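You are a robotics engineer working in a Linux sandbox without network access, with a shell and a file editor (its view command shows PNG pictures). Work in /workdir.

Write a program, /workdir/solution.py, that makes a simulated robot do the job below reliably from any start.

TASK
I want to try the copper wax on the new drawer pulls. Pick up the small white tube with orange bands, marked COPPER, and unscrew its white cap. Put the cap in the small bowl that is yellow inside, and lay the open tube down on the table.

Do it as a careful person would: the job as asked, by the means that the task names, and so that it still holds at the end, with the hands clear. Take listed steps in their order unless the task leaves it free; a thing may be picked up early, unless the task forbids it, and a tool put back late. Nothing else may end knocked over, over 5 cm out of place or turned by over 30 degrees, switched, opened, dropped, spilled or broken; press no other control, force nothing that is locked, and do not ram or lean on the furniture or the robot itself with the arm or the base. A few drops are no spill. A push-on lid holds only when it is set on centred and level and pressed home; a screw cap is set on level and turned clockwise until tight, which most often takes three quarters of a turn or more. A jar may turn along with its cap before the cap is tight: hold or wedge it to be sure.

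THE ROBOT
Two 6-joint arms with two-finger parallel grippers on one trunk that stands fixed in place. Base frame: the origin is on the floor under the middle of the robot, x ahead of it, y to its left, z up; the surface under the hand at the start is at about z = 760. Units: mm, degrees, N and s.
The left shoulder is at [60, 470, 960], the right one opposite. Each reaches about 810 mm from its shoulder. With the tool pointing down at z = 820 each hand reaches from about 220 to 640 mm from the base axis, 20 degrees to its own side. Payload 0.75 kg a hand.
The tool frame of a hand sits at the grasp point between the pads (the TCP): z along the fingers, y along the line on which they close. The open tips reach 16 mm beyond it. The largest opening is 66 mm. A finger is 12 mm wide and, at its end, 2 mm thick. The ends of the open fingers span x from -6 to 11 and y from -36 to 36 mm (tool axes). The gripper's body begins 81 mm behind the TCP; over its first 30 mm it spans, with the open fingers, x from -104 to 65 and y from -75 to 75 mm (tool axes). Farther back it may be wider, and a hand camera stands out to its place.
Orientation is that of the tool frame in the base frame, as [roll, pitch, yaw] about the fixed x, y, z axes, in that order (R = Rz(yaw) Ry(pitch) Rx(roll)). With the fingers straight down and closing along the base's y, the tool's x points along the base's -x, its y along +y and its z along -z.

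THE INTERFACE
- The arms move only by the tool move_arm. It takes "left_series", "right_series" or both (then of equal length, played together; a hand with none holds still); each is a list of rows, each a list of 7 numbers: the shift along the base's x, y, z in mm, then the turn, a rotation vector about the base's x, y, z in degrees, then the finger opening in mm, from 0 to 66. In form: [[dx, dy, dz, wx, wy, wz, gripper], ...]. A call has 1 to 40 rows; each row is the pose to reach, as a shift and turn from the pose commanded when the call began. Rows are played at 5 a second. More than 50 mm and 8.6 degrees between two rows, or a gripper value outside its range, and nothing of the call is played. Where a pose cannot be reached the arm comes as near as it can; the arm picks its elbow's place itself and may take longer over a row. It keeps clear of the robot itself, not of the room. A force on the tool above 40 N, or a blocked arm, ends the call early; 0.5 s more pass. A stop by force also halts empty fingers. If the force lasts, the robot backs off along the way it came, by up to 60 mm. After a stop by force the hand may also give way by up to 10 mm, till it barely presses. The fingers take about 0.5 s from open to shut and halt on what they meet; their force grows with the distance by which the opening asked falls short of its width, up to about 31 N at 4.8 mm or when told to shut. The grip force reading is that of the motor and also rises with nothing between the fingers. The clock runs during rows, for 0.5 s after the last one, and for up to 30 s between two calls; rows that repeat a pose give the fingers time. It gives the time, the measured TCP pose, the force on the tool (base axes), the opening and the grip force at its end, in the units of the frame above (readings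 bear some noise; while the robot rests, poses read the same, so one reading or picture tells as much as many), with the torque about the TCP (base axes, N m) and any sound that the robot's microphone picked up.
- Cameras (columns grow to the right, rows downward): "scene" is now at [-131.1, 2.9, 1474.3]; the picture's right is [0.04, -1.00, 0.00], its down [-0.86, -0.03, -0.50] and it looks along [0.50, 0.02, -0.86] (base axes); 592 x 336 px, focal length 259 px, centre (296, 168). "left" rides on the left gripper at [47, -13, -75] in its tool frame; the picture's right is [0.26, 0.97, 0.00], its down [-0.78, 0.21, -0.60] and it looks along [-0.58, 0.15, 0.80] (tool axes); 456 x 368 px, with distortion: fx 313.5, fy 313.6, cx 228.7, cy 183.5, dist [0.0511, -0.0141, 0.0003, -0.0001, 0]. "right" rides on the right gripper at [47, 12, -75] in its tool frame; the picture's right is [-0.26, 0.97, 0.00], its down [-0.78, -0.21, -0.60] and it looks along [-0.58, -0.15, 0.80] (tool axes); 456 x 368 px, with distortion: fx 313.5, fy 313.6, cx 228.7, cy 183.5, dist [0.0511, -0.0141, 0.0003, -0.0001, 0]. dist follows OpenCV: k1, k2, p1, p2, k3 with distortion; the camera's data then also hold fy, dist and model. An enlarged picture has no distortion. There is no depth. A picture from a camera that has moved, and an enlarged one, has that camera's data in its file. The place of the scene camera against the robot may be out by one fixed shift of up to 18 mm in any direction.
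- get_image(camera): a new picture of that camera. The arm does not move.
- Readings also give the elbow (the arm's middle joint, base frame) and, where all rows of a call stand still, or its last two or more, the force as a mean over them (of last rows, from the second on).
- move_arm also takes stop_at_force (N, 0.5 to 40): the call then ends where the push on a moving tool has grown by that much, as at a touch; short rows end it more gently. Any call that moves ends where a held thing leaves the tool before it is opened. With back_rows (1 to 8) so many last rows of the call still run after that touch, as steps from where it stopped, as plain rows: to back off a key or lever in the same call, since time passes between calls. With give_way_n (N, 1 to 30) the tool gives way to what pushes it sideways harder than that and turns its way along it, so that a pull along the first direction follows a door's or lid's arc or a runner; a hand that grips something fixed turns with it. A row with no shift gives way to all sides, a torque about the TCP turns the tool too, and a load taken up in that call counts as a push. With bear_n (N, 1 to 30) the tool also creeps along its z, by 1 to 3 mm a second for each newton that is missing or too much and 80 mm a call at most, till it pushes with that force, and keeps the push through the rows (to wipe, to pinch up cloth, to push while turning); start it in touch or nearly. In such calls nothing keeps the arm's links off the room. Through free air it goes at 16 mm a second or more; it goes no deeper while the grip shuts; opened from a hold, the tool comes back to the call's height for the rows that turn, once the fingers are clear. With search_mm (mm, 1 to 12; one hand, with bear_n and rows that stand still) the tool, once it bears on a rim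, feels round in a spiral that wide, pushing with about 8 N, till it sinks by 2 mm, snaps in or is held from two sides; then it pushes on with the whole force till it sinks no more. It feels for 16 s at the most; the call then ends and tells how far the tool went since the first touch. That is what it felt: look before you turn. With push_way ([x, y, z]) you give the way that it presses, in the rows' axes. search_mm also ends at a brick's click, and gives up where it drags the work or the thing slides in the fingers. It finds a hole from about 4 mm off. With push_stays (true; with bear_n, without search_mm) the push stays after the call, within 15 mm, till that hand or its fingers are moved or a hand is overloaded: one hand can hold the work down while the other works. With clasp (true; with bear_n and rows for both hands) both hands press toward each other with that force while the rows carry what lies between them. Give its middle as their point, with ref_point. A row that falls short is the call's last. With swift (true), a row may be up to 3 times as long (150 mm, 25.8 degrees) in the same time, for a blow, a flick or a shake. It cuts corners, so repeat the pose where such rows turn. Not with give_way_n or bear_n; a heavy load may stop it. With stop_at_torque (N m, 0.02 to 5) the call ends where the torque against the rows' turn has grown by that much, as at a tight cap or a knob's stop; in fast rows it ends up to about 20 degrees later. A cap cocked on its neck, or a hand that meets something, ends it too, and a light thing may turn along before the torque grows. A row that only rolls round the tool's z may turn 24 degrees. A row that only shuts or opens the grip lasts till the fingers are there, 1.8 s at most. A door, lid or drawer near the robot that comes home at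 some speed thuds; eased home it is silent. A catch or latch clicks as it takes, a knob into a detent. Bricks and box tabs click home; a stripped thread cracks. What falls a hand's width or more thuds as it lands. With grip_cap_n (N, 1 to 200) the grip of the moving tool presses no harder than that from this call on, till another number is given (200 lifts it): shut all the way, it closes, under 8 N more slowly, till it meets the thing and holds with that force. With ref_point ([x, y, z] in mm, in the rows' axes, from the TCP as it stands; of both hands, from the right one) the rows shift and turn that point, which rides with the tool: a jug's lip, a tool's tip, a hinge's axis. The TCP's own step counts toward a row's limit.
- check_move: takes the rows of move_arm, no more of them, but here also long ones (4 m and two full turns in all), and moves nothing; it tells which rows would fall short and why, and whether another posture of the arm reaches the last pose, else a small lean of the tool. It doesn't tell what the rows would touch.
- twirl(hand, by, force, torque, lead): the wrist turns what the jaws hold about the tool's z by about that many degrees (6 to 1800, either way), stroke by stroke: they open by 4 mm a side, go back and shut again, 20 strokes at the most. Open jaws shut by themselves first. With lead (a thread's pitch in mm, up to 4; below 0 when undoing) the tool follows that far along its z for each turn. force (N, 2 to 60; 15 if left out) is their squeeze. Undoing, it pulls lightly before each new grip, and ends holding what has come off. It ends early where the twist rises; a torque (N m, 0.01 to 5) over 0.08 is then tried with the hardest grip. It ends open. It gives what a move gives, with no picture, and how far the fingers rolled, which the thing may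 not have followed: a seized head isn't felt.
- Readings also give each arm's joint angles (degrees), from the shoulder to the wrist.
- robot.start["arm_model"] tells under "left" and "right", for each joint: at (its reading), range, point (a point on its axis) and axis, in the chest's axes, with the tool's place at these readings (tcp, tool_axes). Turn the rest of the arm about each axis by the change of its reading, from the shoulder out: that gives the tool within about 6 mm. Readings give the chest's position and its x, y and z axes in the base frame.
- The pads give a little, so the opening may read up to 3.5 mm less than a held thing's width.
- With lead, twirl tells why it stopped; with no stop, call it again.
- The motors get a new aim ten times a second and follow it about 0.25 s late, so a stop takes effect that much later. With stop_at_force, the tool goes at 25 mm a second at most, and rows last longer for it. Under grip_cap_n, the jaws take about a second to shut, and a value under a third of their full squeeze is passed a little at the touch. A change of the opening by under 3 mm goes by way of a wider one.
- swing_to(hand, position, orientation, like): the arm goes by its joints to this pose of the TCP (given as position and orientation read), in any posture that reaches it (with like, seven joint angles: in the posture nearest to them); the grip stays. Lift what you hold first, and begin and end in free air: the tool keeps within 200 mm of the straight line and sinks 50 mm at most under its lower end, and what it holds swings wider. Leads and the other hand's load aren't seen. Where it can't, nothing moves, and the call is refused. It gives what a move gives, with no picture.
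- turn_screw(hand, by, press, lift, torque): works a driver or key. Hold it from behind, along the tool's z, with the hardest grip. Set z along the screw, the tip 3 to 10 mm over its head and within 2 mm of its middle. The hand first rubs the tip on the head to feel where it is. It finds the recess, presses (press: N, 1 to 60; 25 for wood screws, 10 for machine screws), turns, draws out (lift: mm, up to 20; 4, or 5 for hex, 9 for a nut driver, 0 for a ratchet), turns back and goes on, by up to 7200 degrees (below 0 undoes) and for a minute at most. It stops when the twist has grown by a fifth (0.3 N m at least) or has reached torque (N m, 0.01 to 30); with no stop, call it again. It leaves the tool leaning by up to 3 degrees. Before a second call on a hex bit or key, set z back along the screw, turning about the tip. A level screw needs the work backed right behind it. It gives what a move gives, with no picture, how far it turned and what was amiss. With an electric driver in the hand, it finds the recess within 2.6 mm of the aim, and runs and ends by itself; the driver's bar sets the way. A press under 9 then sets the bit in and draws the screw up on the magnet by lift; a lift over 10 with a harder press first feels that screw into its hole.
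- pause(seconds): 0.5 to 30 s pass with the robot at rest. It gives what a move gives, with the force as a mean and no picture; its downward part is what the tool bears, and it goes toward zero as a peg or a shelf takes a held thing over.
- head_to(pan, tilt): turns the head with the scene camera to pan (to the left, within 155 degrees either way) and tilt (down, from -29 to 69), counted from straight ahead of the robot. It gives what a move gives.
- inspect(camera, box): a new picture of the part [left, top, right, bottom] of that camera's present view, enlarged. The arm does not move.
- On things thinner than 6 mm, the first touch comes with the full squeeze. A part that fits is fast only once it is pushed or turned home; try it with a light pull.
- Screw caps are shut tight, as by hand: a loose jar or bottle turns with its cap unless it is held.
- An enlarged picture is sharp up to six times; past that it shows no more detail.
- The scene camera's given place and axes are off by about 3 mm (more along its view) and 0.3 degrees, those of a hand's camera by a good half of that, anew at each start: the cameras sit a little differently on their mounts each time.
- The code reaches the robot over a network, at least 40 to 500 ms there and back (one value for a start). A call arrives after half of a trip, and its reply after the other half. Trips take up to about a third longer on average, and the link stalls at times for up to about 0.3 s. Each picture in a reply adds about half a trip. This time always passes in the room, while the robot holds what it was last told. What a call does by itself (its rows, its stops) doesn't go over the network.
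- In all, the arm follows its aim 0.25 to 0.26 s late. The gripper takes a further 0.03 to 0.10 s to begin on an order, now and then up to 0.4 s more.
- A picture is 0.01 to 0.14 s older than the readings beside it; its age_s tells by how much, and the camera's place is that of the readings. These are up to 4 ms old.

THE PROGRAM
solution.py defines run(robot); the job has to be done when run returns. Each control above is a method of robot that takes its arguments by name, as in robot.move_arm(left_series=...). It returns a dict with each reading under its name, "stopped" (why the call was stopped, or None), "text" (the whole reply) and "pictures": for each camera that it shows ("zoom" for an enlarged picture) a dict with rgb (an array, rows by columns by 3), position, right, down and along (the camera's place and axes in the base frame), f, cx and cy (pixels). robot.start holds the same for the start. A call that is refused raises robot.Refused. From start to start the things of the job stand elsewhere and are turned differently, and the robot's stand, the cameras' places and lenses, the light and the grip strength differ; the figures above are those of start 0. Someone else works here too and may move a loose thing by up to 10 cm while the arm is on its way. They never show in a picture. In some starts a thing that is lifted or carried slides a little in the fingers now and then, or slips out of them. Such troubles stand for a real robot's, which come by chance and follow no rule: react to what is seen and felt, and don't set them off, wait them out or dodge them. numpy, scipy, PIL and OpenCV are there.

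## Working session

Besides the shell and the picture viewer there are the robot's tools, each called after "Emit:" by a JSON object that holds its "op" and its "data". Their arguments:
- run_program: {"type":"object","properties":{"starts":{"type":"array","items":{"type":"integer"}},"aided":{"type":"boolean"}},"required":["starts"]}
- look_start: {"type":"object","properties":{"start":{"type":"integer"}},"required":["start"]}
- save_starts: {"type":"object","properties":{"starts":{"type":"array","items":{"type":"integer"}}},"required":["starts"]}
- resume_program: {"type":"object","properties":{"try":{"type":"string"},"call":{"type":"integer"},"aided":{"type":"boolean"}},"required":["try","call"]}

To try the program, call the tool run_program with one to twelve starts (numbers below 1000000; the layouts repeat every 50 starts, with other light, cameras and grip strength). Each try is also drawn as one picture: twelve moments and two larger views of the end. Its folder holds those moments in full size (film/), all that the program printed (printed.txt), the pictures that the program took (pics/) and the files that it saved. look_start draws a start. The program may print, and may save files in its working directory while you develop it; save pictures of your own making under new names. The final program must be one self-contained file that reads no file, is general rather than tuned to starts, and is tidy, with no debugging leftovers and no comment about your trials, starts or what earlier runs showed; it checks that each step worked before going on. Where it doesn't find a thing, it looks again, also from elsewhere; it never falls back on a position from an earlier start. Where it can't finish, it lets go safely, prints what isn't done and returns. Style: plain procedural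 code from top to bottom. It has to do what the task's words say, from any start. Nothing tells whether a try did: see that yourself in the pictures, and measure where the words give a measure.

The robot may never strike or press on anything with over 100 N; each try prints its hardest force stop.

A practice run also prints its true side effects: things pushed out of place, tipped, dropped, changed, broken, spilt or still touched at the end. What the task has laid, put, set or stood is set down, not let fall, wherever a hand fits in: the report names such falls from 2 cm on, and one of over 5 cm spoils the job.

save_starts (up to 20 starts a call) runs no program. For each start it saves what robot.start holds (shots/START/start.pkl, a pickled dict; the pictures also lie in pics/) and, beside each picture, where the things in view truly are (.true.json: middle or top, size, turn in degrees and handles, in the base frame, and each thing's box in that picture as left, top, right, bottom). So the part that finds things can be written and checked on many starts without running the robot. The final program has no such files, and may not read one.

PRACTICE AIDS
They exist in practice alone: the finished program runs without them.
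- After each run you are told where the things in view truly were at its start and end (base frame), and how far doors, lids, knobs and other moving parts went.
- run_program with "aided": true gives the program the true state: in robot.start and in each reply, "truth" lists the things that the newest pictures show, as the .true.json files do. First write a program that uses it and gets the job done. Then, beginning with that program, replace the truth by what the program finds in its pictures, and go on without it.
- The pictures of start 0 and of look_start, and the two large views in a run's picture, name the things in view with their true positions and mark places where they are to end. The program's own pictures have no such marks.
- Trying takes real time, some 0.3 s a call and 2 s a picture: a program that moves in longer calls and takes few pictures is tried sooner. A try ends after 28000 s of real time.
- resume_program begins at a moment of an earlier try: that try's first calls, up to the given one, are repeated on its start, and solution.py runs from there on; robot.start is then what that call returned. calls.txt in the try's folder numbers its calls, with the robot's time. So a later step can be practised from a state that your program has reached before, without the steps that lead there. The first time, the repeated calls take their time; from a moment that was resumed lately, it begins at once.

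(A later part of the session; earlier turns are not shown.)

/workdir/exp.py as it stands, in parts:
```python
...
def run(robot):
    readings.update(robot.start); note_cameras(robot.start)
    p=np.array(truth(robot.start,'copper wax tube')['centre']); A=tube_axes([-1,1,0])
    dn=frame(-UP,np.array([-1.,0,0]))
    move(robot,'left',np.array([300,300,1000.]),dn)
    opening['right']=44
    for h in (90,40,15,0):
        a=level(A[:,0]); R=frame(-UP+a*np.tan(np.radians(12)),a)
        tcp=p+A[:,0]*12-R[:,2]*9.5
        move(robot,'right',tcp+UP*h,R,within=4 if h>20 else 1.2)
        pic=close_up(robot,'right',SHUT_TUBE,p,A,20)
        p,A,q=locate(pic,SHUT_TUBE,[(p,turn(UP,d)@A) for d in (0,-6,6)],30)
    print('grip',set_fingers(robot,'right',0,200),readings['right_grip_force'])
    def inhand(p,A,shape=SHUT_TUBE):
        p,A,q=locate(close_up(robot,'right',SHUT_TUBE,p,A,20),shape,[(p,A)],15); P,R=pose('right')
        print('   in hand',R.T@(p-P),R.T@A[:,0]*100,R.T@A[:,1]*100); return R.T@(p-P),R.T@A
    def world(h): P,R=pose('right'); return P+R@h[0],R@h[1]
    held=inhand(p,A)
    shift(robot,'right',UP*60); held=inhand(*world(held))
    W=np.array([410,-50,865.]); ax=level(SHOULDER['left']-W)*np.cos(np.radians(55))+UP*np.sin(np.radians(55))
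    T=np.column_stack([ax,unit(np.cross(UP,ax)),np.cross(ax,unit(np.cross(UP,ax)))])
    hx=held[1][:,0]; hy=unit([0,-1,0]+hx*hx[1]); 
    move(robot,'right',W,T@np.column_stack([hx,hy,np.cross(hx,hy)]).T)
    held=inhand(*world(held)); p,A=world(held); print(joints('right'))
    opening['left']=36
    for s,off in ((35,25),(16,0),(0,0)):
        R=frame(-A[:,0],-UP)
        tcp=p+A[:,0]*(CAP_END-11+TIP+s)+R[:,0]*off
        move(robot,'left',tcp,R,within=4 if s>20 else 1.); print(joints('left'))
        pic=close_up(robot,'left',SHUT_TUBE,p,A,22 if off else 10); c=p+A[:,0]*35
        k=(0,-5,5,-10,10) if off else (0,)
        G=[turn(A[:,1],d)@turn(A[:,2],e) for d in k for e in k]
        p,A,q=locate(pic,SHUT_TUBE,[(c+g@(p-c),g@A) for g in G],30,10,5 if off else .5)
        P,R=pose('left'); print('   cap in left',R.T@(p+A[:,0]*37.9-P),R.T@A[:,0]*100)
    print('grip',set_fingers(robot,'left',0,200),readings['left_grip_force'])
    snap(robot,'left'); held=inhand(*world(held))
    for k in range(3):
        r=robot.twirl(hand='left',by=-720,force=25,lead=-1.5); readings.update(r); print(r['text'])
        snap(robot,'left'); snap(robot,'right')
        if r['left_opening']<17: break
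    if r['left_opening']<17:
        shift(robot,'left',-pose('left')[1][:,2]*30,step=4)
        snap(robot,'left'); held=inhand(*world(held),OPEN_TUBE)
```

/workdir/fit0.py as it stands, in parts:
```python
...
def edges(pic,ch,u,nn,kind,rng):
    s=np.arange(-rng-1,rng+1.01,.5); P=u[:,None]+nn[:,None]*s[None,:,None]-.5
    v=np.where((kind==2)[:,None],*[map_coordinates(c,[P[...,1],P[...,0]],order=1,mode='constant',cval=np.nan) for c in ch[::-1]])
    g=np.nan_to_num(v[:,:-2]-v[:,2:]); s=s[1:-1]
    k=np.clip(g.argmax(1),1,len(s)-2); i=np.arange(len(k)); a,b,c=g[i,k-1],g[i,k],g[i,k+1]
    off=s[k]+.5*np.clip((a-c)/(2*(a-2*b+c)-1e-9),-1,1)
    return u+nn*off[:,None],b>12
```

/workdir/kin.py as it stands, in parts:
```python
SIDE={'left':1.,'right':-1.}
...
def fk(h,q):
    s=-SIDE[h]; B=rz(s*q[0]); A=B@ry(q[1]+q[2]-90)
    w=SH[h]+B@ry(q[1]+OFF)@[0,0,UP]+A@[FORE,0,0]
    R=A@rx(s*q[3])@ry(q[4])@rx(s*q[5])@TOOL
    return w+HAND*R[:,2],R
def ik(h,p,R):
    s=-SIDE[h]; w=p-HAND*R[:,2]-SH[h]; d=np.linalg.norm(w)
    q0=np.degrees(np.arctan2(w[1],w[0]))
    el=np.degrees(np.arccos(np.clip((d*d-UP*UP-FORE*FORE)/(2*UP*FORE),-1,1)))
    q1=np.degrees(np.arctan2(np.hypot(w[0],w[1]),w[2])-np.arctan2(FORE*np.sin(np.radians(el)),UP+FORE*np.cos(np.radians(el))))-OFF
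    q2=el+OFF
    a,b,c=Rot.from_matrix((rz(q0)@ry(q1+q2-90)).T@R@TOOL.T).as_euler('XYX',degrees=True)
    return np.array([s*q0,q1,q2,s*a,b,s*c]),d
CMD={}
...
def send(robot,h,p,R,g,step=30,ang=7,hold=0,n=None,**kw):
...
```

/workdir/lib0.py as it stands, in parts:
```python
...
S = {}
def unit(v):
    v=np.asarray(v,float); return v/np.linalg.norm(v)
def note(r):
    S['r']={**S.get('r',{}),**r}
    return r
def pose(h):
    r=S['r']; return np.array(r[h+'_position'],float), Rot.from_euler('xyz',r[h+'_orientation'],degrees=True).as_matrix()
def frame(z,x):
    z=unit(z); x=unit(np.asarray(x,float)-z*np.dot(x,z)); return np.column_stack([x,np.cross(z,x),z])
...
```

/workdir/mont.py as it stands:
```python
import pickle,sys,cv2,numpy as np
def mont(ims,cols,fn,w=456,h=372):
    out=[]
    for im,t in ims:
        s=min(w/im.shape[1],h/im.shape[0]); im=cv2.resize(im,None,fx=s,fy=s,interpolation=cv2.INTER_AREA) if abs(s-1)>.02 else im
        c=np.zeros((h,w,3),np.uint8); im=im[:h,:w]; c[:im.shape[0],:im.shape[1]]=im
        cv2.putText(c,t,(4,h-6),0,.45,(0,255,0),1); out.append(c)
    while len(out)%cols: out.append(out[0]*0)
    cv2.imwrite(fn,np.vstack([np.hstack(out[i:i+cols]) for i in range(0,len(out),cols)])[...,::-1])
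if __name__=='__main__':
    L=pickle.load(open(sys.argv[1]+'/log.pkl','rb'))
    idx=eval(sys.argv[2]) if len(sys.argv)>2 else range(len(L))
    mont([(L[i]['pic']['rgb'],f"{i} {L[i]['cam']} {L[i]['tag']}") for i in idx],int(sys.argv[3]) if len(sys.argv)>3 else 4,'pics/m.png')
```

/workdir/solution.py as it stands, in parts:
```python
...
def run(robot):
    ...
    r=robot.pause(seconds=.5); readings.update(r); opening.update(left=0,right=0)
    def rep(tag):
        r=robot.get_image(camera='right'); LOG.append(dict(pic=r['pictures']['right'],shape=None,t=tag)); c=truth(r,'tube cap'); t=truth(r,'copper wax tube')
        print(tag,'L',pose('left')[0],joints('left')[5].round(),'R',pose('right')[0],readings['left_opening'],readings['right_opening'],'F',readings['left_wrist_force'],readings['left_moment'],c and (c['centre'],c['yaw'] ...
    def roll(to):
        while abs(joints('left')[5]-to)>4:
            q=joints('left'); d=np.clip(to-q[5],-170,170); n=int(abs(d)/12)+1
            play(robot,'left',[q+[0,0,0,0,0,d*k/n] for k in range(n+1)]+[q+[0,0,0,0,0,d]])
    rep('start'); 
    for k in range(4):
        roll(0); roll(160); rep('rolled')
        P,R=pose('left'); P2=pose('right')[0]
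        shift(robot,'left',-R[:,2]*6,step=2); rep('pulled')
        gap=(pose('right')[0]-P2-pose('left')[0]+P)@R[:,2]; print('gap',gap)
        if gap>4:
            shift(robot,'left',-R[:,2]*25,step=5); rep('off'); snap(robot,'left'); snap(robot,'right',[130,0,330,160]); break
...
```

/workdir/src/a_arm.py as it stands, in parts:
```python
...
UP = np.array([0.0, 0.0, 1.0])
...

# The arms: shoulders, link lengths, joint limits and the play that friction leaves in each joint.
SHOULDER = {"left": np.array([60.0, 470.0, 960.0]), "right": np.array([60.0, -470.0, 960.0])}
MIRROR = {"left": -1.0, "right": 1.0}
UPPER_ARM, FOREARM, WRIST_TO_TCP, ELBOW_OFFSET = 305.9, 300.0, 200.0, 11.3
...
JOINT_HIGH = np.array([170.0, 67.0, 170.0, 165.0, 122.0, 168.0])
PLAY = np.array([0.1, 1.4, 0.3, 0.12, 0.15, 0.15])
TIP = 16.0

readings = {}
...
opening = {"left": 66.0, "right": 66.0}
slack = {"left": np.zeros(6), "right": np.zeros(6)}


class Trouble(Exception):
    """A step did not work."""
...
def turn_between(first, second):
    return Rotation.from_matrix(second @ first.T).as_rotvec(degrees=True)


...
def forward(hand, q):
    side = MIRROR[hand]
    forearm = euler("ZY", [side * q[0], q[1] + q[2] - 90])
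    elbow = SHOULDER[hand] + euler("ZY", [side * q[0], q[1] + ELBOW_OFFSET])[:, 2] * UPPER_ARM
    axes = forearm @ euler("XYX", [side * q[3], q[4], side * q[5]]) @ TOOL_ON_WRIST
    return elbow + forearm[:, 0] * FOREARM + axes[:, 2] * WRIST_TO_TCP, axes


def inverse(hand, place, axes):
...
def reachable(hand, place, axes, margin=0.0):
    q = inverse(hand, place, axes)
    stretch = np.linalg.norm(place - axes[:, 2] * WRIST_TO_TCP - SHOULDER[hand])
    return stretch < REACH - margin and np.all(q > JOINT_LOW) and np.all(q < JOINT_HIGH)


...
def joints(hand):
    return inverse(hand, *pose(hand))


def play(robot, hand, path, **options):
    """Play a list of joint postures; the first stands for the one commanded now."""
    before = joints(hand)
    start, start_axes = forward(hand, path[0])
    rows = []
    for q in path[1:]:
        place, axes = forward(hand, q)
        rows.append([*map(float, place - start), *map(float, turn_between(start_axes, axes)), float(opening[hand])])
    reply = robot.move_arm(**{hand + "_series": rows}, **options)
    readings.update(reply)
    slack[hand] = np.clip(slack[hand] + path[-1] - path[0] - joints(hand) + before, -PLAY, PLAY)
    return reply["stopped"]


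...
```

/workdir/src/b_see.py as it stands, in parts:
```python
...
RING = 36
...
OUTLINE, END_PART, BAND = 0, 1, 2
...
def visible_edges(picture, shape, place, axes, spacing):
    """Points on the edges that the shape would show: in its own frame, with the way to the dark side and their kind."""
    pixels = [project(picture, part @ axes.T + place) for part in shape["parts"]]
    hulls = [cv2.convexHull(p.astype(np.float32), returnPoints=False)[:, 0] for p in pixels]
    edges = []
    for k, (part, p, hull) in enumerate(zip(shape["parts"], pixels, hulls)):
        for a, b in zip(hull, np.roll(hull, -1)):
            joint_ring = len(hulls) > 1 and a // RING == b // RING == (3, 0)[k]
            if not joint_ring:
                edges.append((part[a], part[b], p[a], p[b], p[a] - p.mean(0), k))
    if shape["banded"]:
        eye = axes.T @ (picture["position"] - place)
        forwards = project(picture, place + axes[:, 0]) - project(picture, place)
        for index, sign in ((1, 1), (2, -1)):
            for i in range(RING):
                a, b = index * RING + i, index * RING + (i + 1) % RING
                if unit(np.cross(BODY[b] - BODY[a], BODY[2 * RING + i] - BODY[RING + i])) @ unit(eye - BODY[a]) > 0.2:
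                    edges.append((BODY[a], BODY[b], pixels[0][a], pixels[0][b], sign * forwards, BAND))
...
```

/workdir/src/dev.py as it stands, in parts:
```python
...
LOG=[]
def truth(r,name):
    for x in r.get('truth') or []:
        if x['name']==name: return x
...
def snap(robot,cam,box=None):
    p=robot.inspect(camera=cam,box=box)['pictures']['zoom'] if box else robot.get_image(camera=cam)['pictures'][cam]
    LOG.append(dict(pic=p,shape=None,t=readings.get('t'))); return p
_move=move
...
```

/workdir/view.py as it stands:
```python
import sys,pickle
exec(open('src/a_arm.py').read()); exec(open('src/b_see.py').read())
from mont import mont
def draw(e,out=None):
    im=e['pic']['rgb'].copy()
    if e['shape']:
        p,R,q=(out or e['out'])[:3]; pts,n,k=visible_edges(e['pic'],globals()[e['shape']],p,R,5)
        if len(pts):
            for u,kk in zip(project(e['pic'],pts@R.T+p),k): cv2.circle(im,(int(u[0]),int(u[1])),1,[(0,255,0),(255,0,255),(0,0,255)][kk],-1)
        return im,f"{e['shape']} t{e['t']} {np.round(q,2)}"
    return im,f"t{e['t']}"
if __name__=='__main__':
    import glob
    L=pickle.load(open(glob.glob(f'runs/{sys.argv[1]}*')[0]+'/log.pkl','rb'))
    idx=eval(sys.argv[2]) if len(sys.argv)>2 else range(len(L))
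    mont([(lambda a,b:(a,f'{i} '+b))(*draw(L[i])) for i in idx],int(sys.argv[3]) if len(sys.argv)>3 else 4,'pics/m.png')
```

View /workdir/pics/m.png

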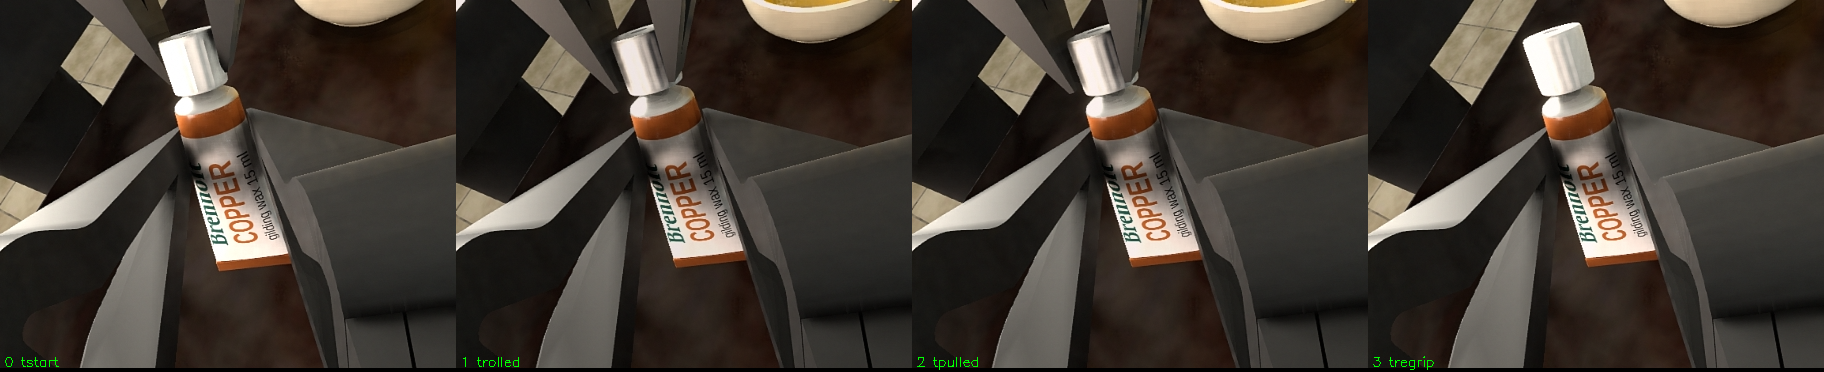

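```bash
cd /workdir; cat > t2.py <<'E'
exec(open('lib0.py').read()); exec(open('kin.py').read())
from scipy.optimize import least_squares
Rd=frame([0,0,-1],[-1,0,0])
for run,s in (('007_start7',7),('007_start38',38)):
    st=pickle.load(open(f'shots/{s}/start.pkl','rb')); S['r']=st
    for h in ('right','left'):
        D=[d for d in pickle.load(open(f'runs/{run}/id.pkl','rb')) if d[0]==h]
        R0=pose(h)[1]
        def sl(R0,dp=np.zeros(3)): return np.array([ik(h,fk(h,d[1])[0]+dp,fk(h,d[1])[1]@Rd.T@R0)[0]-d[2] for d in D])
        o=least_squares(lambda x: (sl(Rot.from_rotvec(x[:3],degrees=True).as_matrix()@Rd,np.r_[x[3:],0])[:,[0,3,5]]).ravel(),np.zeros(5))
        print(s,h,'read',Rot.from_matrix(R0@Rd.T).as_rotvec(degrees=True),'fit',o.x)
        E=sl(R0); dq=np.diff([d[2] for d in D],axis=0,prepend=[D[0][2]])
        for b in range(0,len(D),30):
            e=E[b:b+30]; q=dq[b:b+30]
            print('   q1 %.0f'%D[b][2][1],'+',np.array([np.median(e[q[:,j]>.3,j]) for j in range(6)]),'-',np.array([np.median(e[q[:,j]<-.3,j]) for j in range(6)]))
E
python3 t2.py 2>/dev/null
```

```text
7 right read [-0.5  0.4  0. ] fit [ 0.36 -0.7  -0.04  5.22  3.39]
   q1 49 + [-0.19  0.63 -0.42  1.1   0.28 -0.52] - [-0.44 -1.61 -1.33  0.86  0.1  -0.85]
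   q1 45 + [ 0.03  1.28 -0.25  0.8   1.2  -0.76] - [-0.26  0.46 -1.59  0.31  0.6  -1.11]
   q1 -15 + [ 0.14  1.29  0.94 -0.15 -0.54  0.3 ] - [-0.08 -0.55  0.1  -0.45 -0.93  0.05]
7 left read [ 0.6  0.4 -0.1] fit [-0.34 -0.28 -0.07  1.89 -1.87]
   q1 23 + [ 0.26  1.08 -0.46 -0.18  0.54  0.54] - [-0.05 -0.93 -1.41 -0.54  0.14  0.15]
   q1 37 + [ 0.57  0.36 -0.14 -2.02 -0.14  2.07] - [ 0.28 -2.05 -1.04 -2.25 -0.15  1.94]
38 right read [-0.5  0.4  0.1] fit [ 0.44 -0.55 -0.1   3.58  1.63]
   q1 49 + [-0.15  1.16 -0.96  0.88  0.31 -0.27] - [-0.45 -1.41 -1.6   0.65  0.52 -0.8 ]
   q1 46 + [ 0.16  1.37 -1.11  0.56  1.13 -0.4 ] - [-0.08  0.   -1.68  0.31  0.69 -0.89]
   q1 -15 + [ 0.4   1.17  0.73 -0.31 -0.49  0.34] - [ 0.09 -0.42 -0.14 -0.65 -0.82  0.19]
38 left read [ 0.4  0.5 -0.2] fit [-0.56 -0.29 -0.15  1.95 -1.47]
   q1 23 + [ 0.3   1.28 -0.39 -0.11  0.47  0.48] - [-0.06 -1.13 -1.13 -0.49  0.17  0.05]
   q1 37 + [ 0.61  0.61 -0.1  -1.92  0.07  1.96] - [ 0.26 -2.22 -0.87 -2.24 -0.32  1.99]
```

```bash
cd /workdir; cat > exp3.py <<'E'
def run(robot):
    note(robot.start); rng=np.random.default_rng(0)
    dn=np.array([0,0,-1.]); a=unit([-1,1,0])
    ax=unit([np.cos(np.radians(123))*np.cos(.96),np.sin(np.radians(123))*np.cos(.96),np.sin(.96)])
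    for h in SIDE:
        p=np.array([300,SIDE[h]*320,1000.]); r=note(robot.swing_to(hand=h,position=list(p),orientation=[180,0,180])); CMD[h]=(p,frame(dn,[-1,0,0]))
        print(h,r['t'],ik(h,*CMD[h])[0]-ik(h,*pose(h))[0])
    sets=[('right',[420,-60,840],frame(dn+.2*a,a)),('right',[400,-100,900],frame(a+.47*dn,-dn)),('right',[300,-330,1000],frame(dn,[-1,0,0])),
      ('left',[420,200,900],frame(dn,[-1,0,0])),('left',[410,-30,900],frame(-ax,dn))]
    for h,p,R in sets:
        send(robot,h,p,R,66); q0=ik(h,np.array(p,float),R)[0]; E=[]
        for s in (-3,0,3,0):
            q=q0+s; r=send(robot,h,*fk(h,q),66,hold=2,step=25); E.append(q-ik(h,*pose(h))[0])
        # roll test
        P=pose(h)[0]
        for k in (1,0):
            q=q0+[0,0,0,0,0,-60*k]; r=send(robot,h,*fk(h,q),66,hold=2); d=pose(h)[0]-P
        print(h,'q1 %.0f'%q0[1],'mid',(E[1]+E[3])/2,'half',(E[1]-E[3])/2,'rolldrift',d)
E
cat lib0.py kin.py exp3.py > solution.py
```

```text
(no output)
```

Emit:
{"op": "run_program", "data": {"starts": [7,38,30]}}

```text
start 7: the program ran to its end; ended at 74 s after 37 calls; force stops 0; side effects: none; picture: runs/013_start7/film.png
truly, at the start (base frame, mm): copper wax tube middle [462.0, -23.0, 767.0], turned -135.0 degrees; small bowl middle [478.0, 282.0, 783.0], turned 119.0 degrees; tube cap middle [435.0, 3.0, 772.0], turned -135.0 degrees; empty sleeve middle [610.0, -278.0, 761.0]; pull sleeve middle [670.0, -93.0, 770.0]; wrapped cup pull middle [672.0, -104.0, 772.0], turned 100.0 degrees; wrapped cup pull middle [680.0, 93.0, 772.0], turned -110.0 degrees; pull sleeve middle [677.0, 82.0, 770.0]; cup pull middle [670.0, 218.0, 771.0], turned 10.0 degrees
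truly, at the end (base frame, mm): small bowl middle [478.0, 282.0, 783.0], turned 119.0 degrees; pull sleeve middle [670.0, -93.0, 770.0]; wrapped cup pull middle [672.0, -104.0, 772.0], turned 100.0 degrees; pull sleeve middle [677.0, 82.0, 770.0]; wrapped cup pull middle [680.0, 93.0, 772.0], turned -110.0 degrees; empty sleeve middle [610.0, -278.0, 761.0]; cup pull middle [670.0, 218.0, 771.0], turned 10.0 degrees; pull sleeve middle [782.0, -250.0, 770.0]
left 1.6 [-0.24 -1.56  0.12 -0.01 -0.09 -0.13]
right 3.1 [-0.16 -1.71  0.33  0.02 -0.28 -0.06]
right q1 46 mid [ 0.05 -1.62 -0.93  0.14  0.42  0.16] half [0.15 1.17 0.48 0.16 0.03 0.21] rolldrift [4.9 3.3 7.2]
right q1 47 mid [ 0.05 -1.4  -1.02  0.23  0.25  0.32] half [0.11 1.21 0.32 0.14 0.29 0.27] rolldrift [3.9 1.5 3.8]
right q1 -14 mid [ 0.08 -1.02 -0.09  0.11  0.    0.06] half [-0.    0.81  0.31  0.13  0.2  -0.04] rolldrift [-0.1  2.   2.2]
left q1 23 mid [-0.06 -1.17 -0.89 -0.    0.24 -0.18] half [0.05 1.14 0.22 0.11 0.27 0.23] rolldrift [ 4.  -1.7  4.2]
left q1 34 mid [ 0.06 -1.46 -0.67 -0.07  0.18  0.23] half [ 0.13  1.25  0.3  -0.04  0.2   0.52] rolldrift [ 2.1 -1.7  5.3]

start 38: the program ran to its end; ended at 74 s after 37 calls; force stops 0; side effects: none; picture: runs/013_start38/film.png
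truly, at the start (base frame, mm): copper wax tube middle [462.0, 27.0, 767.0], turned -135.0 degrees; small bowl middle [439.0, 345.0, 783.0], turned -63.0 degrees; tube cap middle [435.0, 53.0, 772.0], turned -135.0 degrees; empty sleeve middle [610.0, -228.0, 761.0]; pull sleeve middle [677.0, 132.0, 770.0]; wrapped cup pull middle [680.0, 143.0, 772.0], turned -110.0 degrees; pull sleeve middle [670.0, -43.0, 770.0]; wrapped cup pull middle [672.0, -54.0, 772.0], turned 100.0 degrees; cup pull middle [670.0, 268.0, 771.0], turned 10.0 degrees
truly, at the end (base frame, mm): copper wax tube middle [462.0, 27.0, 767.0], turned -135.0 degrees; small bowl middle [439.0, 345.0, 783.0], turned -63.0 degrees; tube cap middle [435.0, 53.0, 772.0], turned -135.0 degrees; pull sleeve middle [670.0, -43.0, 770.0]; wrapped cup pull middle [672.0, -54.0, 772.0], turned 100.0 degrees; empty sleeve middle [610.0, -228.0, 761.0]; pull sleeve middle [677.0, 132.0, 770.0]; wrapped cup pull middle [680.0, 143.0, 772.0], turned -110.0 degrees; cup pull middle [670.0, 268.0, 771.0], turned 10.0 degrees; pull sleeve middle [782.0, -200.0, 770.0]; wrapped cup pull middle [793.0, -197.0, 772.0], turned -165.0 degrees
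left 1.5 [-0.2  -1.75  0.17 -0.13 -0.12 -0.16]
right 3.0 [-0.26 -1.44  0.18  0.1  -0.1  -0.08]
right q1 46 mid [ 0.1  -1.63 -0.31 -0.04  0.01  0.05] half [0.05 1.13 0.63 0.16 0.04 0.09] rolldrift [3.2 2.6 4.8]
right q1 47 mid [-0.09 -1.3  -0.61  0.37  0.33 -0.06] half [0.07 1.24 0.27 0.15 0.25 0.16] rolldrift [3.  0.3 3.2]
right q1 -14 mid [ 0.18 -0.57 -0.4  -0.03 -0.18  0.3 ] half [0.25 0.67 0.55 0.04 0.14 0.33] rolldrift [2.4 1.2 2.3]
left q1 23 mid [ 0.01 -1.22 -0.38  0.06  0.    0.11] half [-0.02  1.    0.58  0.33  0.   -0.07] rolldrift [ 2.3 -1.3  3.1]
left q1 34 mid [ 0.09 -1.66  0.01  0.05 -0.19  0.37] half [0.07 1.34 0.1  0.02 0.12 0.13] rolldrift [-0.4  0.1  1.7]

start 30: the program ran to its end; ended at 79 s after 37 calls; force stops 0; side effects: none; picture: runs/013_start30/film.png
truly, at the start (base frame, mm): copper wax tube middle [462.0, 27.0, 767.0], turned -135.0 degrees; small bowl middle [444.0, 272.0, 783.0], turned -31.0 degrees; tube cap middle [435.0, 53.0, 772.0], turned -135.0 degrees; cup pull middle [670.0, 268.0, 771.0], turned 10.0 degrees; wrapped cup pull middle [680.0, 143.0, 772.0], turned -110.0 degrees; pull sleeve middle [677.0, 132.0, 770.0]; empty sleeve middle [610.0, -228.0, 761.0]; pull sleeve middle [670.0, -43.0, 770.0]; wrapped cup pull middle [672.0, -54.0, 772.0], turned 100.0 degrees
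truly, at the end (base frame, mm): copper wax tube middle [462.0, 27.0, 767.0], turned -135.0 degrees; small bowl middle [444.0, 272.0, 783.0], turned -31.0 degrees; tube cap middle [435.0, 53.0, 772.0], turned -135.0 degrees; pull sleeve middle [670.0, -43.0, 770.0]; empty sleeve middle [610.0, -228.0, 761.0]; pull sleeve middle [677.0, 132.0, 770.0]; wrapped cup pull middle [680.0, 143.0, 772.0], turned -110.0 degrees; cup pull middle [670.0, 268.0, 771.0], turned 10.0 degrees; pull sleeve middle [782.0, -200.0, 770.0]; wrapped cup pull middle [793.0, -197.0, 772.0], turned -165.0 degrees
left 1.4 [-0.43 -1.61  0.21  0.2  -0.15 -0.56]
right 3.1 [-0.1  -1.81  0.36  0.06 -0.36  0.1 ]
right q1 46 mid [ 0.03 -1.65 -0.2   0.01 -0.1  -0.04] half [0.07 1.21 0.6  0.21 0.12 0.19] rolldrift [3.7 1.9 3.6]
right q1 47 mid [ 0.02 -1.54 -0.24  0.39  0.14  0.02] half [0.13 1.38 0.28 0.17 0.22 0.18] rolldrift [1.4 0.  2.8]
right q1 -14 mid [ 0.21 -0.72 -0.37 -0.08  0.16  0.14] half [ 0.11  0.85  0.41  0.16  0.21 -0.04] rolldrift [1.4 0.4 2.6]
left q1 23 mid [ 0.   -1.32 -0.33  0.02  0.01  0.07] half [0.12 1.15 0.21 0.2  0.37 0.17] rolldrift [ 3.6 -1.   3.4]
left q1 34 mid [-0.03 -1.41 -0.56 -0.    0.03  0.14] half [ 0.13  1.11  0.42 -0.05  0.22  0.24] rolldrift [ 3.  -2.1  6.2]
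```

```bash
cd /workdir; python3 - <<'E'
s=open('src/a_arm.py').read()
s=s.replace('PLAY = np.array([0.1, 1.4, 0.3, 0.12, 0.15, 0.15])\n','').replace('slack = {"left": np.zeros(6), "right": np.zeros(6)}\n','commanded = {}\n').replace(', joint limits and the play that friction leaves in each joint.',' and joint limits.')
i=s.index('def play(')
s=s[:i]+'''def sag_and_friction(hand, q):
    """For each joint, in degrees: how far the command lies from it at rest, and how much farther it must lie to move it."""
    place, axes = forward(hand, q)
    out = np.hypot(*(place - axes[:, 2] * WRIST_TO_TCP / 2 - SHOULDER[hand])[:2])
    return np.array([0, -out / 360, -0.4, 0, 0, 0]), np.array([0.08, 0.25 + out / 700, 0.3, 0.12, 0.15, 0.15])


def play(robot, hand, path, **options):
    """Command a list of joint postures, one a row."""
    start, start_axes = forward(hand, commanded[hand])
    rows = []
    for q in path:
        place, axes = forward(hand, q)
        rows.append([*map(float, place - start), *map(float, turn_between(start_axes, axes)), float(opening[hand])])
    readings.update(robot.move_arm(**{hand + "_series": rows}, **options))
    commanded[hand] = path[-1]
    if readings["stopped"]:
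        commanded[hand] = joints(hand)
        raise Trouble("the %s hand was stopped: %s" % (hand, readings["stopped"]))


def command(robot, hand, last, step=25.0, swing=6.0, rest=2):
    """Take the command straight through joint space, in rows of at most `step` mm and `swing` degrees."""
    coarse = [forward(hand, q) for q in np.linspace(commanded[hand], last, 9)]
    rows = max(max(np.linalg.norm(b[0] - a[0]) / step, np.linalg.norm(turn_between(a[1], b[1])) / swing)
               for a, b in zip(coarse, coarse[1:]))
    path = list(np.linspace(commanded[hand], last, int(8 * rows) + 2)[1:]) + [last] * rest
    per_call = int(160 / swing)
    for first in range(0, len(path), per_call):
        play(robot, hand, path[first:first + per_call])


def move(robot, hand, place, axes, within=None, step=25.0):
    """Go to a pose, aiming beyond it by what sag and friction hold back; with `within`, correct till it is that near."""
    if not reachable(hand, place, axes, margin=-9):
        raise Trouble("the %s hand cannot reach %s" % (hand, np.round(place)))
    goal = inverse(hand, place, axes)
    sag, friction = sag_and_friction(hand, goal)
    for attempt in range(6):
        way = np.clip((goal - joints(hand)) / 0.08, -1, 1)
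        lead = sag + friction * way
        if attempt:
            present = commanded[hand] - joints(hand)
            lead = np.where((np.abs(way) == 1) & ((present - lead) * way > 0), present, lead)
        command(robot, hand, goal + lead, step)
        if within is None or np.linalg.norm(pose(hand)[0] - place) < within:
            break
    if within is not None:
        command(robot, hand, joints(hand) + sag, rest=0)


def shift(robot, hand, by, **options):
    place, axes = pose(hand)
    move(robot, hand, place + by, axes, **options)


def swing(robot, hand, place, axes):
    """Go to a pose by the robot's own joint move, after which the command is known exactly."""
    q = inverse(hand, place, axes)
    orientation = Rotation.from_matrix(axes).as_euler("xyz", degrees=True)
    readings.update(robot.swing_to(hand=hand, position=place.tolist(), orientation=orientation.tolist(),
                                   like=np.insert(q, 2, 0.0).tolist()))
    commanded[hand] = q


def set_fingers(robot, hand, width, force=None):
    """Open or shut the fingers in place; returns the opening that they come to."""
    opening[hand] = width
    play(robot, hand, [commanded[hand]] * 5, **({} if force is None else {"grip_cap_n": force}))
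    return readings[hand + "_opening"]

'''
open('src/a_arm.py','w').write(s)
E
cat > exp3.py <<'E'
def run(robot):
    readings.update(robot.start); rng=np.random.default_rng(0); dn=-UP; a=unit([-1,1,0])
    for h in SHOULDER: swing(robot,h,np.array([300,-MIRROR[h]*320,1000.]),frame(dn,np.array([-1.,0,0])))
    ax=unit([np.cos(np.radians(123))*np.cos(.96),np.sin(np.radians(123))*np.cos(.96),np.sin(.96)])
    global command
    _c=command; T=[]
    def command(robot,h,*x,**k): _c(robot,h,*x,**k); T.append(pose(h)[0])
    for h,p,R,d in [('right',[420,-60,830],frame(dn+.2*a,a),UP),('left',[410,-30,900],frame(-ax,dn),ax)]:
        for rep in range(2):
            for s in (60,25,8,0,0):
                P=np.array(p)+d*s+rng.normal(0,1.5,3); T.clear(); _move(robot,h,P,R,within=1.2)
                print(h,s,np.round([np.linalg.norm(t-P) for t in T],1),T[0]-P,T[-1]-P)
            P=pose(h)[0]; q=commanded[h]
            command(robot,h,q-[0,0,0,0,0,120],swing=14); command(robot,h,q,swing=14); print('   drift',pose(h)[0]-P)
        swing(robot,h,np.array([300,-MIRROR[h]*320,1000.]),frame(dn,np.array([-1.,0,0])))
E
cat src/a_arm.py src/b_see.py exp3.py src/dev.py > solution.py
```

```text
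(no output)
```

Emit:
{"op": "run_program", "data": {"starts": [7,38]}}

```text
start 7: the program ran to its end; ended at 135 s after 101 calls; force stops 0; side effects: none; picture: runs/014_start7/film.png
truly, at the start (base frame, mm): copper wax tube middle [462.0, -23.0, 767.0], turned -135.0 degrees; small bowl middle [478.0, 282.0, 783.0], turned 119.0 degrees; tube cap middle [435.0, 3.0, 772.0], turned -135.0 degrees; empty sleeve middle [610.0, -278.0, 761.0]; pull sleeve middle [670.0, -93.0, 770.0]; wrapped cup pull middle [672.0, -104.0, 772.0], turned 100.0 degrees; wrapped cup pull middle [680.0, 93.0, 772.0], turned -110.0 degrees; pull sleeve middle [677.0, 82.0, 770.0]; cup pull middle [670.0, 218.0, 771.0], turned 10.0 degrees
truly, at the end (base frame, mm): copper wax tube middle [462.0, -23.0, 767.0], turned -135.0 degrees; small bowl middle [478.0, 282.0, 783.0], turned 119.0 degrees; empty sleeve middle [610.0, -278.0, 761.0]; cup pull middle [670.0, 218.0, 771.0], turned 10.0 degrees
right 60 [1.6 2.4 4.8 0.8 1.6] [1.5 0.5 0.1] [1.2 0.5 0.8]
right 25 [1.8 9.6 3.9 4.9 1.4 2.  3.1] [1.3 1.2 0.4] [-0.8 -1.1 -2.8]
right 8 [3.2 1.4 0.5 1.5] [ 0.2 -1.1  3. ] [ 1.   0.9 -0.6]
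right 0 [3.1 1.  1.1] [-1.  0. -3.] [-0.1  0.9 -0.6]
right 0 [2.  3.4 3.8 2.7 0.7 0.4] [1.1 0.9 1.5] [ 0.1 -0.1 -0.4]
   drift [ 0.3 -1.   0.4]
right 60 [2.7 0.8 1.2] [-0.2 -0.4 -2.6] [ 0.9 -0.5  0.7]
right 25 [3.  2.3 1.1 4.9] [2.3 0.  2. ] [-0.8 -1.1 -4.7]
right 8 [1.6 3.9 4.3 2.1 0.6 0.7] [-0.2  0.1  1.6] [ 0.3 -0.7  0.1]
right 0 [2.9 0.9 1.7] [0.9 0.7 2.6] [-0.4  0.4 -1.6]
right 0 [4.2 2.6 2.  0.8 1.2] [-0.3  0.3 -4.1] [ 0.6  0.9 -0.5]
   drift [-1.  -1.   1.4]
left 60 [3.4 1.9 1.3 1.9 1.5 4.1 4.3] [0.2 3.2 1.2] [ 0.1 -2.   3.8]
left 25 [2.5 1.9 0.5 0.4] [0.5 1.3 2.1] [-0.3  0.2  0.2]
left 8 [1.  0.7] [-0.3  0.9 -0.1] [-0.3  0.6  0.2]
left 0 [2.  1.2 2.1 3.  1.7 0.7 0.7] [-1.1  1.6  0.1] [-0.2  0.7 -0.1]
left 0 [1.4 0.6 0.7] [-0.4  0.3 -1.3] [0.3 0.6 0. ]
   drift [-0.5  0.   0.4]
left 60 [3.6 1.3 1.  0.8] [ 0.1 -0.9 -3.5] [-0.6  0.3 -0.5]
left 25 [1.6 0.5 0.8] [-0.5  0.5 -1.4] [ 0.6 -0.4  0.3]
left 8 [2.5 2.9 2.6 1.1 1.3] [-2.2  1.2  0.6] [-1.3  0.3 -0.1]
left 0 [1.7 1.  0.8] [-1.6  0.6  0.5] [-0.7  0.3 -0.3]
left 0 [2.  1.3 1.7 1.1 1.3] [-1.6  0.7 -0.8] [-0.8 -0.1 -1. ]
   drift [-0.4  0.6 -0.6]

start 38: the program ran to its end; ended at 115 s after 85 calls; force stops 0; side effects: none; picture: runs/014_start38/film.png
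truly, at the start (base frame, mm): copper wax tube middle [462.0, 27.0, 767.0], turned -135.0 degrees; small bowl middle [439.0, 345.0, 783.0], turned -63.0 degrees; tube cap middle [435.0, 53.0, 772.0], turned -135.0 degrees; empty sleeve middle [610.0, -228.0, 761.0]; pull sleeve middle [677.0, 132.0, 770.0]; wrapped cup pull middle [680.0, 143.0, 772.0], turned -110.0 degrees; pull sleeve middle [670.0, -43.0, 770.0]; wrapped cup pull middle [672.0, -54.0, 772.0], turned 100.0 degrees; cup pull middle [670.0, 268.0, 771.0], turned 10.0 degrees
truly, at the end (base frame, mm): copper wax tube middle [462.0, 27.0, 767.0], turned -135.0 degrees; small bowl middle [439.0, 345.0, 783.0], turned -63.0 degrees; tube cap middle [435.0, 53.0, 772.0], turned -135.0 degrees; empty sleeve middle [610.0, -228.0, 761.0]; cup pull middle [670.0, 268.0, 771.0], turned 10.0 degrees
right 60 [1.3 0.5 1.1] [-0.6 -1.1 -0.3] [0.7 0.6 0.5]
right 25 [0.9 1.6] [0.1 0.3 0.9] [0.9 0.8 1.1]
right 8 [1.4 0.6 0.6] [ 1.2  0.3 -0.5] [ 0.4 -0.3  0.2]
right 0 [1.4 0.7 0.7] [ 0.7  0.1 -1.2] [-0.2  0.4 -0.6]
right 0 [1.8 2.1 0.8 0.8] [ 1.4 -0.7  1. ] [ 0.6  0.3 -0.4]
   drift [-0.5 -0.4  0.3]
right 60 [2.7 1.4 1.1 3. ] [-2.  -0.3 -1.8] [ 0.4  0.3 -2.9]
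right 25 [0.5 0.7] [ 0.2  0.4 -0.1] [ 0.4  0.5 -0.2]
right 8 [2.  0.4 0.7] [1.  0.9 1.6] [0.5 0.4 0.4]
right 0 [1.3 1.5 0.6 1.2] [1.2 0.5 0.1] [0.9 0.4 0.7]
right 0 [1.7 1.1 1.1] [ 1.2 -0.1 -1.2] [ 0.9 -0.2 -0.5]
   drift [ 0.2 -0.6  0.8]
left 60 [2.8 4.1 2.5 1.6 3.1 2.3 3. ] [1.7 0.4 2.3] [-0.4  2.  -2.2]
left 25 [2.4 1.6 0.4 0.4] [0.9 0.1 2.2] [ 0.1  0.3 -0.3]
left 8 [2.  0.9 0.8] [-0.5  0.9  1.7] [ 0.6 -0.3 -0.5]
left 0 [1.3 0.5 0.7] [-1.1  0.3  0.6] [0.4 0.4 0.5]
left 0 [2.7 3.  1.  1.2] [-0.5 -0.3 -2.6] [-0.1  0.4  1.1]
   drift [ 0.4 -0.6  1.6]
left 60 [3.2 2.1 2.9 1.8 0.9 0.8] [-1.3  2.4 -1.7] [-0.4  0.7 -0.1]
left 25 [1.6 0.9 1.1] [-0.8 -0.2  1.4] [ 0.5 -0.8  0.6]
left 8 [2.9 2.9 1.1 1.1] [ 0.4 -0.9  2.8] [ 0.7  0.6 -0.6]
left 0 [2.  1.3 1.6 0.5 1.1] [-0.1  0.   2. ] [-0.5  0.6 -0.7]
left 0 [2.3 0.8 1.6] [-0.3 -0.2  2.3] [-0.4  0.8 -1.3]
   drift [-0.3 -0.3  0.4]
```

```bash
cd /workdir; python3 - <<'E'
s=open('src/a_arm.py').read()
s=s.replace('commanded = {}\n','commanded = {}\nextra_sag = {"left": np.zeros(6), "right": np.zeros(6)}\n')
s=s.replace('''    return np.array([0, -out / 360, -0.4, 0, 0, 0]), np.array''','''    sag = np.array([0, -out / 360, -0.4, 0, 0, 0]) + extra_sag[hand]
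    return sag, np.array''')
i=s.index("    sag, friction = sag_and_friction(hand, goal)"); j=s.index("def shift(")
s=s[:i]+'''    for attempt in range(5):
        before = joints(hand)
        sag, friction = sag_and_friction(hand, goal)
        way = np.clip((goal - before) / 0.12, -1, 1)
        lead = sag + friction * way
        if attempt:
            present = commanded[hand] - before
            lead = np.where((np.abs(way) == 1) & ((present - lead) * way > 0), present, lead)
        command(robot, hand, goal + lead, step)
        went = joints(hand) - before
        surprise = commanded[hand] - joints(hand) - sag - friction * np.sign(went)
        extra_sag[hand] += 0.3 * np.clip(surprise, -0.5, 0.5) * (np.abs(went) > 0.4)
        if within is None or np.linalg.norm(pose(hand)[0] - place) < within:
            break
    if within is not None:
        relax(robot, hand)


def relax(robot, hand):
    """Put the command in the middle of the friction's band, so that the hand does not creep."""
    command(robot, hand, joints(hand) + sag_and_friction(hand, joints(hand))[0], rest=0)


'''+s[j:]
open('src/a_arm.py','w').write(s)

s=open('src/b_see.py').read()
s=s.replace('''            if not joint_ring:
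                edges.append((part[a], part[b], p[a], p[b], p[a] - p.mean(0), k))''','''            crimp = shape["banded"] and k == 0 and max(a, b) < RING
            if not joint_ring:
                edges.append((part[a], part[b], p[a], p[b], p[a] - p.mean(0), BAND if crimp else k))''')
open('src/b_see.py','w').write(s)

s=open('exp.py').read()
s=s.replace("    move(robot,'left',np.array([300,300,1000.]),dn)","    for h in SHOULDER: swing(robot,h,np.array([300,-MIRROR[h]*320,1000.]),dn)").replace('else 1.2','else 1.5').replace('else 1.)','else 1.5)').replace("@np.column_stack([hx,hy,np.cross(hx,hy)]).T)","@np.column_stack([hx,hy,np.cross(hx,hy)]).T,within=20)")
i=s.index("    print('grip',set_fingers(robot,'left'")
s=s[:i]+'''    def rep(tag):
        r=robot.get_image(camera='right'); LOG.append(dict(pic=r['pictures']['right'],shape=None,t=tag)); c=truth(r,'tube cap'); t=truth(r,'copper wax tube')
        print(tag,'L',pose('left')[0],joints('left')[5].round(),'R',pose('right')[0],readings['left_opening'],readings['right_opening'],c and (c['centre'],c['yaw'],c['tilt']),t and (t['centre'],t['yaw'],t['tilt']))
    def roll(to): command(robot,'left',np.r_[commanded['left'][:5],to],swing=12)
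    rep('start'); 
    for k in range(8):
        roll(-60); set_fingers(robot,'left',0); rep('grip'); roll(120); rep('rolled')
        P,R=pose('left'); P2=pose('right')[0]; q=commanded['left']
        shift(robot,'left',-R[:,2]*14,step=3); rep('pulled')
        gap=(pose('right')[0]-P2-pose('left')[0]+P)@R[:,2]; print('gap',gap)
        if gap>6:
            shift(robot,'left',-R[:,2]*25,step=5); rep('off'); snap(robot,'left'); snap(robot,'right',[130,0,330,160]); break
        command(robot,'left',q); set_fingers(robot,'left',28)
'''
open('exp.py','w').write(s)
E
cat src/a_arm.py src/b_see.py exp.py src/dev.py > solution.py
```

```text
(no output)
```

Emit:
{"op": "run_program", "data": {"starts": [36], "aided": true}}

```text
start 36: the program ran to its end; ended at 142 s after 76 calls; force stops 0; side effects: copper tube is still touched; copper tube/cap is still touched; picture: runs/015_start36/film.png
truly, at the start (base frame, mm): copper wax tube middle [412.0, -73.0, 767.0], turned -135.0 degrees; small bowl middle [401.0, 146.0, 783.0], turned -87.0 degrees; tube cap middle [385.0, -47.0, 772.0], turned -135.0 degrees; empty sleeve middle [560.0, -328.0, 761.0]; wrapped cup pull middle [622.0, -154.0, 772.0], turned 100.0 degrees; pull sleeve middle [620.0, -143.0, 770.0]; cup pull middle [619.0, 168.0, 771.0], turned 10.0 degrees; wrapped cup pull middle [630.0, 43.0, 772.0], turned -110.0 degrees; pull sleeve middle [627.0, 32.0, 770.0]; pull sleeve middle [733.0, -300.0, 770.0]; wrapped cup pull middle [744.0, -296.0, 772.0], turned -165.0 degrees
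truly, at the end (base frame, mm): copper wax tube middle [409.0, -50.0, 853.0], turned -156.0 degrees; small bowl middle [401.0, 146.0, 783.0], turned -87.0 degrees; tube cap middle [392.0, -16.0, 928.0], turned -161.0 degrees; pull sleeve middle [620.0, -143.0, 770.0]; pull sleeve middle [627.0, 32.0, 770.0]; wrapped cup pull middle [622.0, -154.0, 772.0], turned 100.0 degrees; cup pull middle [619.0, 168.0, 771.0], turned 10.0 degrees; empty sleeve middle [560.0, -328.0, 761.0]; pull sleeve middle [733.0, -300.0, 770.0]
.1 ([398.0, -32.0, 883.0], -150.0, 35) ([408.0, -51.0, 852.0], -150.0, 35)
grip L [400.1 -20.9 888.6] -60.0 R [410.4 -51.6 864.5] 14.1 20.1 ([399.0, -33.0, 884.0], -151.0, 32) ([409.0, -51.0, 852.0], -151.0, 32)
rolled L [399.2 -22.4 889.2] 120.0 R [411.1 -52.1 864.7] 14.1 20.2 ([399.0, -32.0, 884.0], 28.0, 36) ([410.0, -52.0, 852.0], -151.0, 35)
t67 left [396. -16. 901.] err [-1.7 -0.3 -9. ] [ 0.6  0.4 -0. ] F [15.2, -23.0, -7.9] open 14.0 33.2 calls 1
pulled L [393.9 -16.2 892. ] 120.0 R [406.  -45.8 866.8] 14.0 20.2 ([394.0, -26.0, 887.0], 28.0, 35) ([405.0, -45.0, 855.0], -151.0, 35)
gap 0.5966893444085011
grip L [400.4 -22.1 896.3] -60.0 R [411.4 -51.8 865.7] 14.1 20.2 ([401.0, -35.0, 887.0], 19.0, 28) ([409.0, -50.0, 853.0], -153.0, 27)
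rolled L [400.8 -21.1 895. ] 120.0 R [412.2 -53.  865.6] 14.0 19.9 ([401.0, -34.0, 886.0], -160.0, 32) ([411.0, -52.0, 853.0], -153.0, 31)
t90 left [397. -15. 907.] err [-1.1 -0.8 -9.3] [ 0.5  0.4 -0.1] F [14.6, -22.7, -9.8] open 14.0 33.0 calls 1
pulled L [396.  -15.3 897.5] 120.0 R [407.5 -46.9 867.8] 14.0 19.9 ([396.0, -28.0, 889.0], -160.0, 31) ([406.0, -46.0, 855.0], -153.0, 31)
gap 0.13804552767585265
grip L [400.4 -22.  897.3] -60.0 R [411.5 -51.6 866.3] 14.1 19.9 ([401.0, -34.0, 888.0], -163.0, 28) ([410.0, -51.0, 853.0], -154.0, 27)
rolled L [401.6 -20.6 896.3] 119.0 R [412.6 -53.3 865.8] 14.0 19.8 ([402.0, -34.0, 888.0], 19.0, 31) ([411.0, -53.0, 853.0], -155.0, 30)
t113 left [398. -14. 908.] err [-2.2  0.4 -8.9] [ 0.8  0.7 -0. ] F [16.9, -23.6, -8.3] open 14.0 33.0 calls 1
pulled L [395.7 -13.6 899.2] 119.0 R [407.2 -46.2 868.4] 14.0 19.8 ([396.0, -27.0, 891.0], 20.0, 31) ([405.0, -45.0, 856.0], -155.0, 30)
gap 0.3372896036200831
grip L [400.9 -22.1 897.2] -60.0 R [411.8 -52.1 866.3] 14.1 19.7 ([401.0, -34.0, 889.0], 18.0, 28) ([410.0, -51.0, 853.0], -156.0, 28)
rolled L [401.3 -21.3 896.2] 120.0 R [412.4 -53.  865.5] 14.2 19.7 ([402.0, -34.0, 888.0], -161.0, 36) ([411.0, -52.0, 852.0], -156.0, 28)
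t136 left [398. -15. 908.] err [-0.2 -0.   2.9] [-0.2  0.  -0.2] F [11.8, -18.5, -2.2] open 14.2 32.5 calls 1
pulled L [397.3 -14.7 910.9] 120.0 R [410.3 -51.  865.8] 14.2 19.7 ([398.0, -28.0, 903.0], -161.0, 36) ([409.0, -50.0, 853.0], -156.0, 29)
gap 14.772981374619416
t140 left [391.  -3. 932.] err [ 1.5 -0.9  3.2] [-0.5 -0.3  0.1] F [12.0, -16.6, -2.9] open 14.2 33.2 calls 1
off L [392.1  -3.8 935.1] 120.0 R [410.3 -51.  865.9] 14.2 19.7 ([392.0, -17.0, 927.0], -161.0, 36) ([409.0, -50.0, 853.0], -156.0, 29)
```

```bash
cd /workdir; cut -c1-170 runs/015*/printed.txt | sed -n 5,28p;  python3 view.py 015 "[9,14,15,17,21,23,24,25]"
```

```text
t18 right [404. -65. 795.] err [-0.3  0.6  0. ] [ 0.1  0.  -0.1] F [-6.7, -5.5, -2.4] open 43.9 0.0 calls 2
  see 2 SHUT_TUBE [411.3 -71.4 769. ] ax [-75.  66.  12.] d [-0.6 -0.2 -0.1] q [100. 100.  98.] 0.9s
t22 right [404. -65. 780.] err [-0.6 -0.3 -1.1] [-0.   0.1  0. ] F [-4.3, -4.3, -1.4] open 43.9 0.0 calls 2
  see 3 SHUT_TUBE [410.6 -72.2 768.8] ax [-75.  65.  12.] d [-0.6 -0.8 -0.2] q [100. 100.  98.] 1.3s
grip 20.3 33.1
  see 4 SHUT_TUBE [409.5 -73.3 769.1] ax [-74.  66.  12.] d [-1.2 -1.1  0.3] q [57. 98. 95.] 0.3s
   in hand [-12.3  -2.4   7.8] [99.6  0.8  9.4] [ -0.1 -99.5  10.1]
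t29 right [403. -65. 839.] err [-0.1  0.2 -2.4] [-0.2  0.5  0.1] F [-0.8, 0.3, -8.8] open 20.3 32.8 calls 1
  see 5 SHUT_TUBE [408.9 -73.  826.8] ax [-74.  66.  12.] d [-0.4  0.1  0.1] q [ 57. 100.  97.] 0.4s
   in hand [-11.9  -2.6   7.8] [99.5  0.9  9.5] [ -0.  -99.6   9.4]
t34 right [410. -50. 865.] err [-1.2 -1.7 -2.5] [-0.7 -0.1  0.3] F [-3.1, -2.5, -1.7] open 20.1 32.6 calls 2
  see 6 SHUT_TUBE [406.3 -52.2 848.4] ax [-33.  48.  81.] d [0.1 0.4 0.1] q [ 67. 100.  97.] 0.4s
   in hand [-11.7  -2.4   8. ] [99.6  0.5  9.4] [ -0.4 -99.6   9.3]
[31.7 48.7 71.2 62.1 77.6 62.3]
t41 left [367.   5. 903.] err [-1.1  1.  -0.7] [0.3 0.2 0.2] F [1.9, -2.2, 0.0] open 35.9 0.2 calls 2
[56.8 24.1 94.6 -1.6 26.1  2.4]
  see 7 SHUT_TUBE [413.9 -43.6 843.1] ax [-26.  46.  85.] d [ 7.6  8.6 -5.3] q [ 85. 100.  96.] 1.8s
   cap in left [-23.9  13.   49.6] [ -5.7   4.7 -99.7]
t46 left [397. -13. 899.] err [-1.3  0.3  0.1] [ 0.2  0.3 -0. ] F [-7.0, 7.5, -3.9] open 35.9 0.0 calls 2
[ 54.   31.3  81.5   6.3  35.9 -10.8]
  see 8 SHUT_TUBE [412.5 -44.5 845.5] ax [-26.  46.  85.] d [-1.5 -0.9  2.4] q [71. 92. 85.] 0.6s
   cap in left [-2.1 -0.6 26.2] [   0.8   -0.2 -100. ]
t50 left [400. -22. 887.] err [0.5 0.4 0.8] [-0.  -0.1 -0.3] F [1.1, -3.6, -0.9] open 35.9 0.1 calls 2
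[ 54.1  33.6  79.8   6.4  34.8 -11.2]
```

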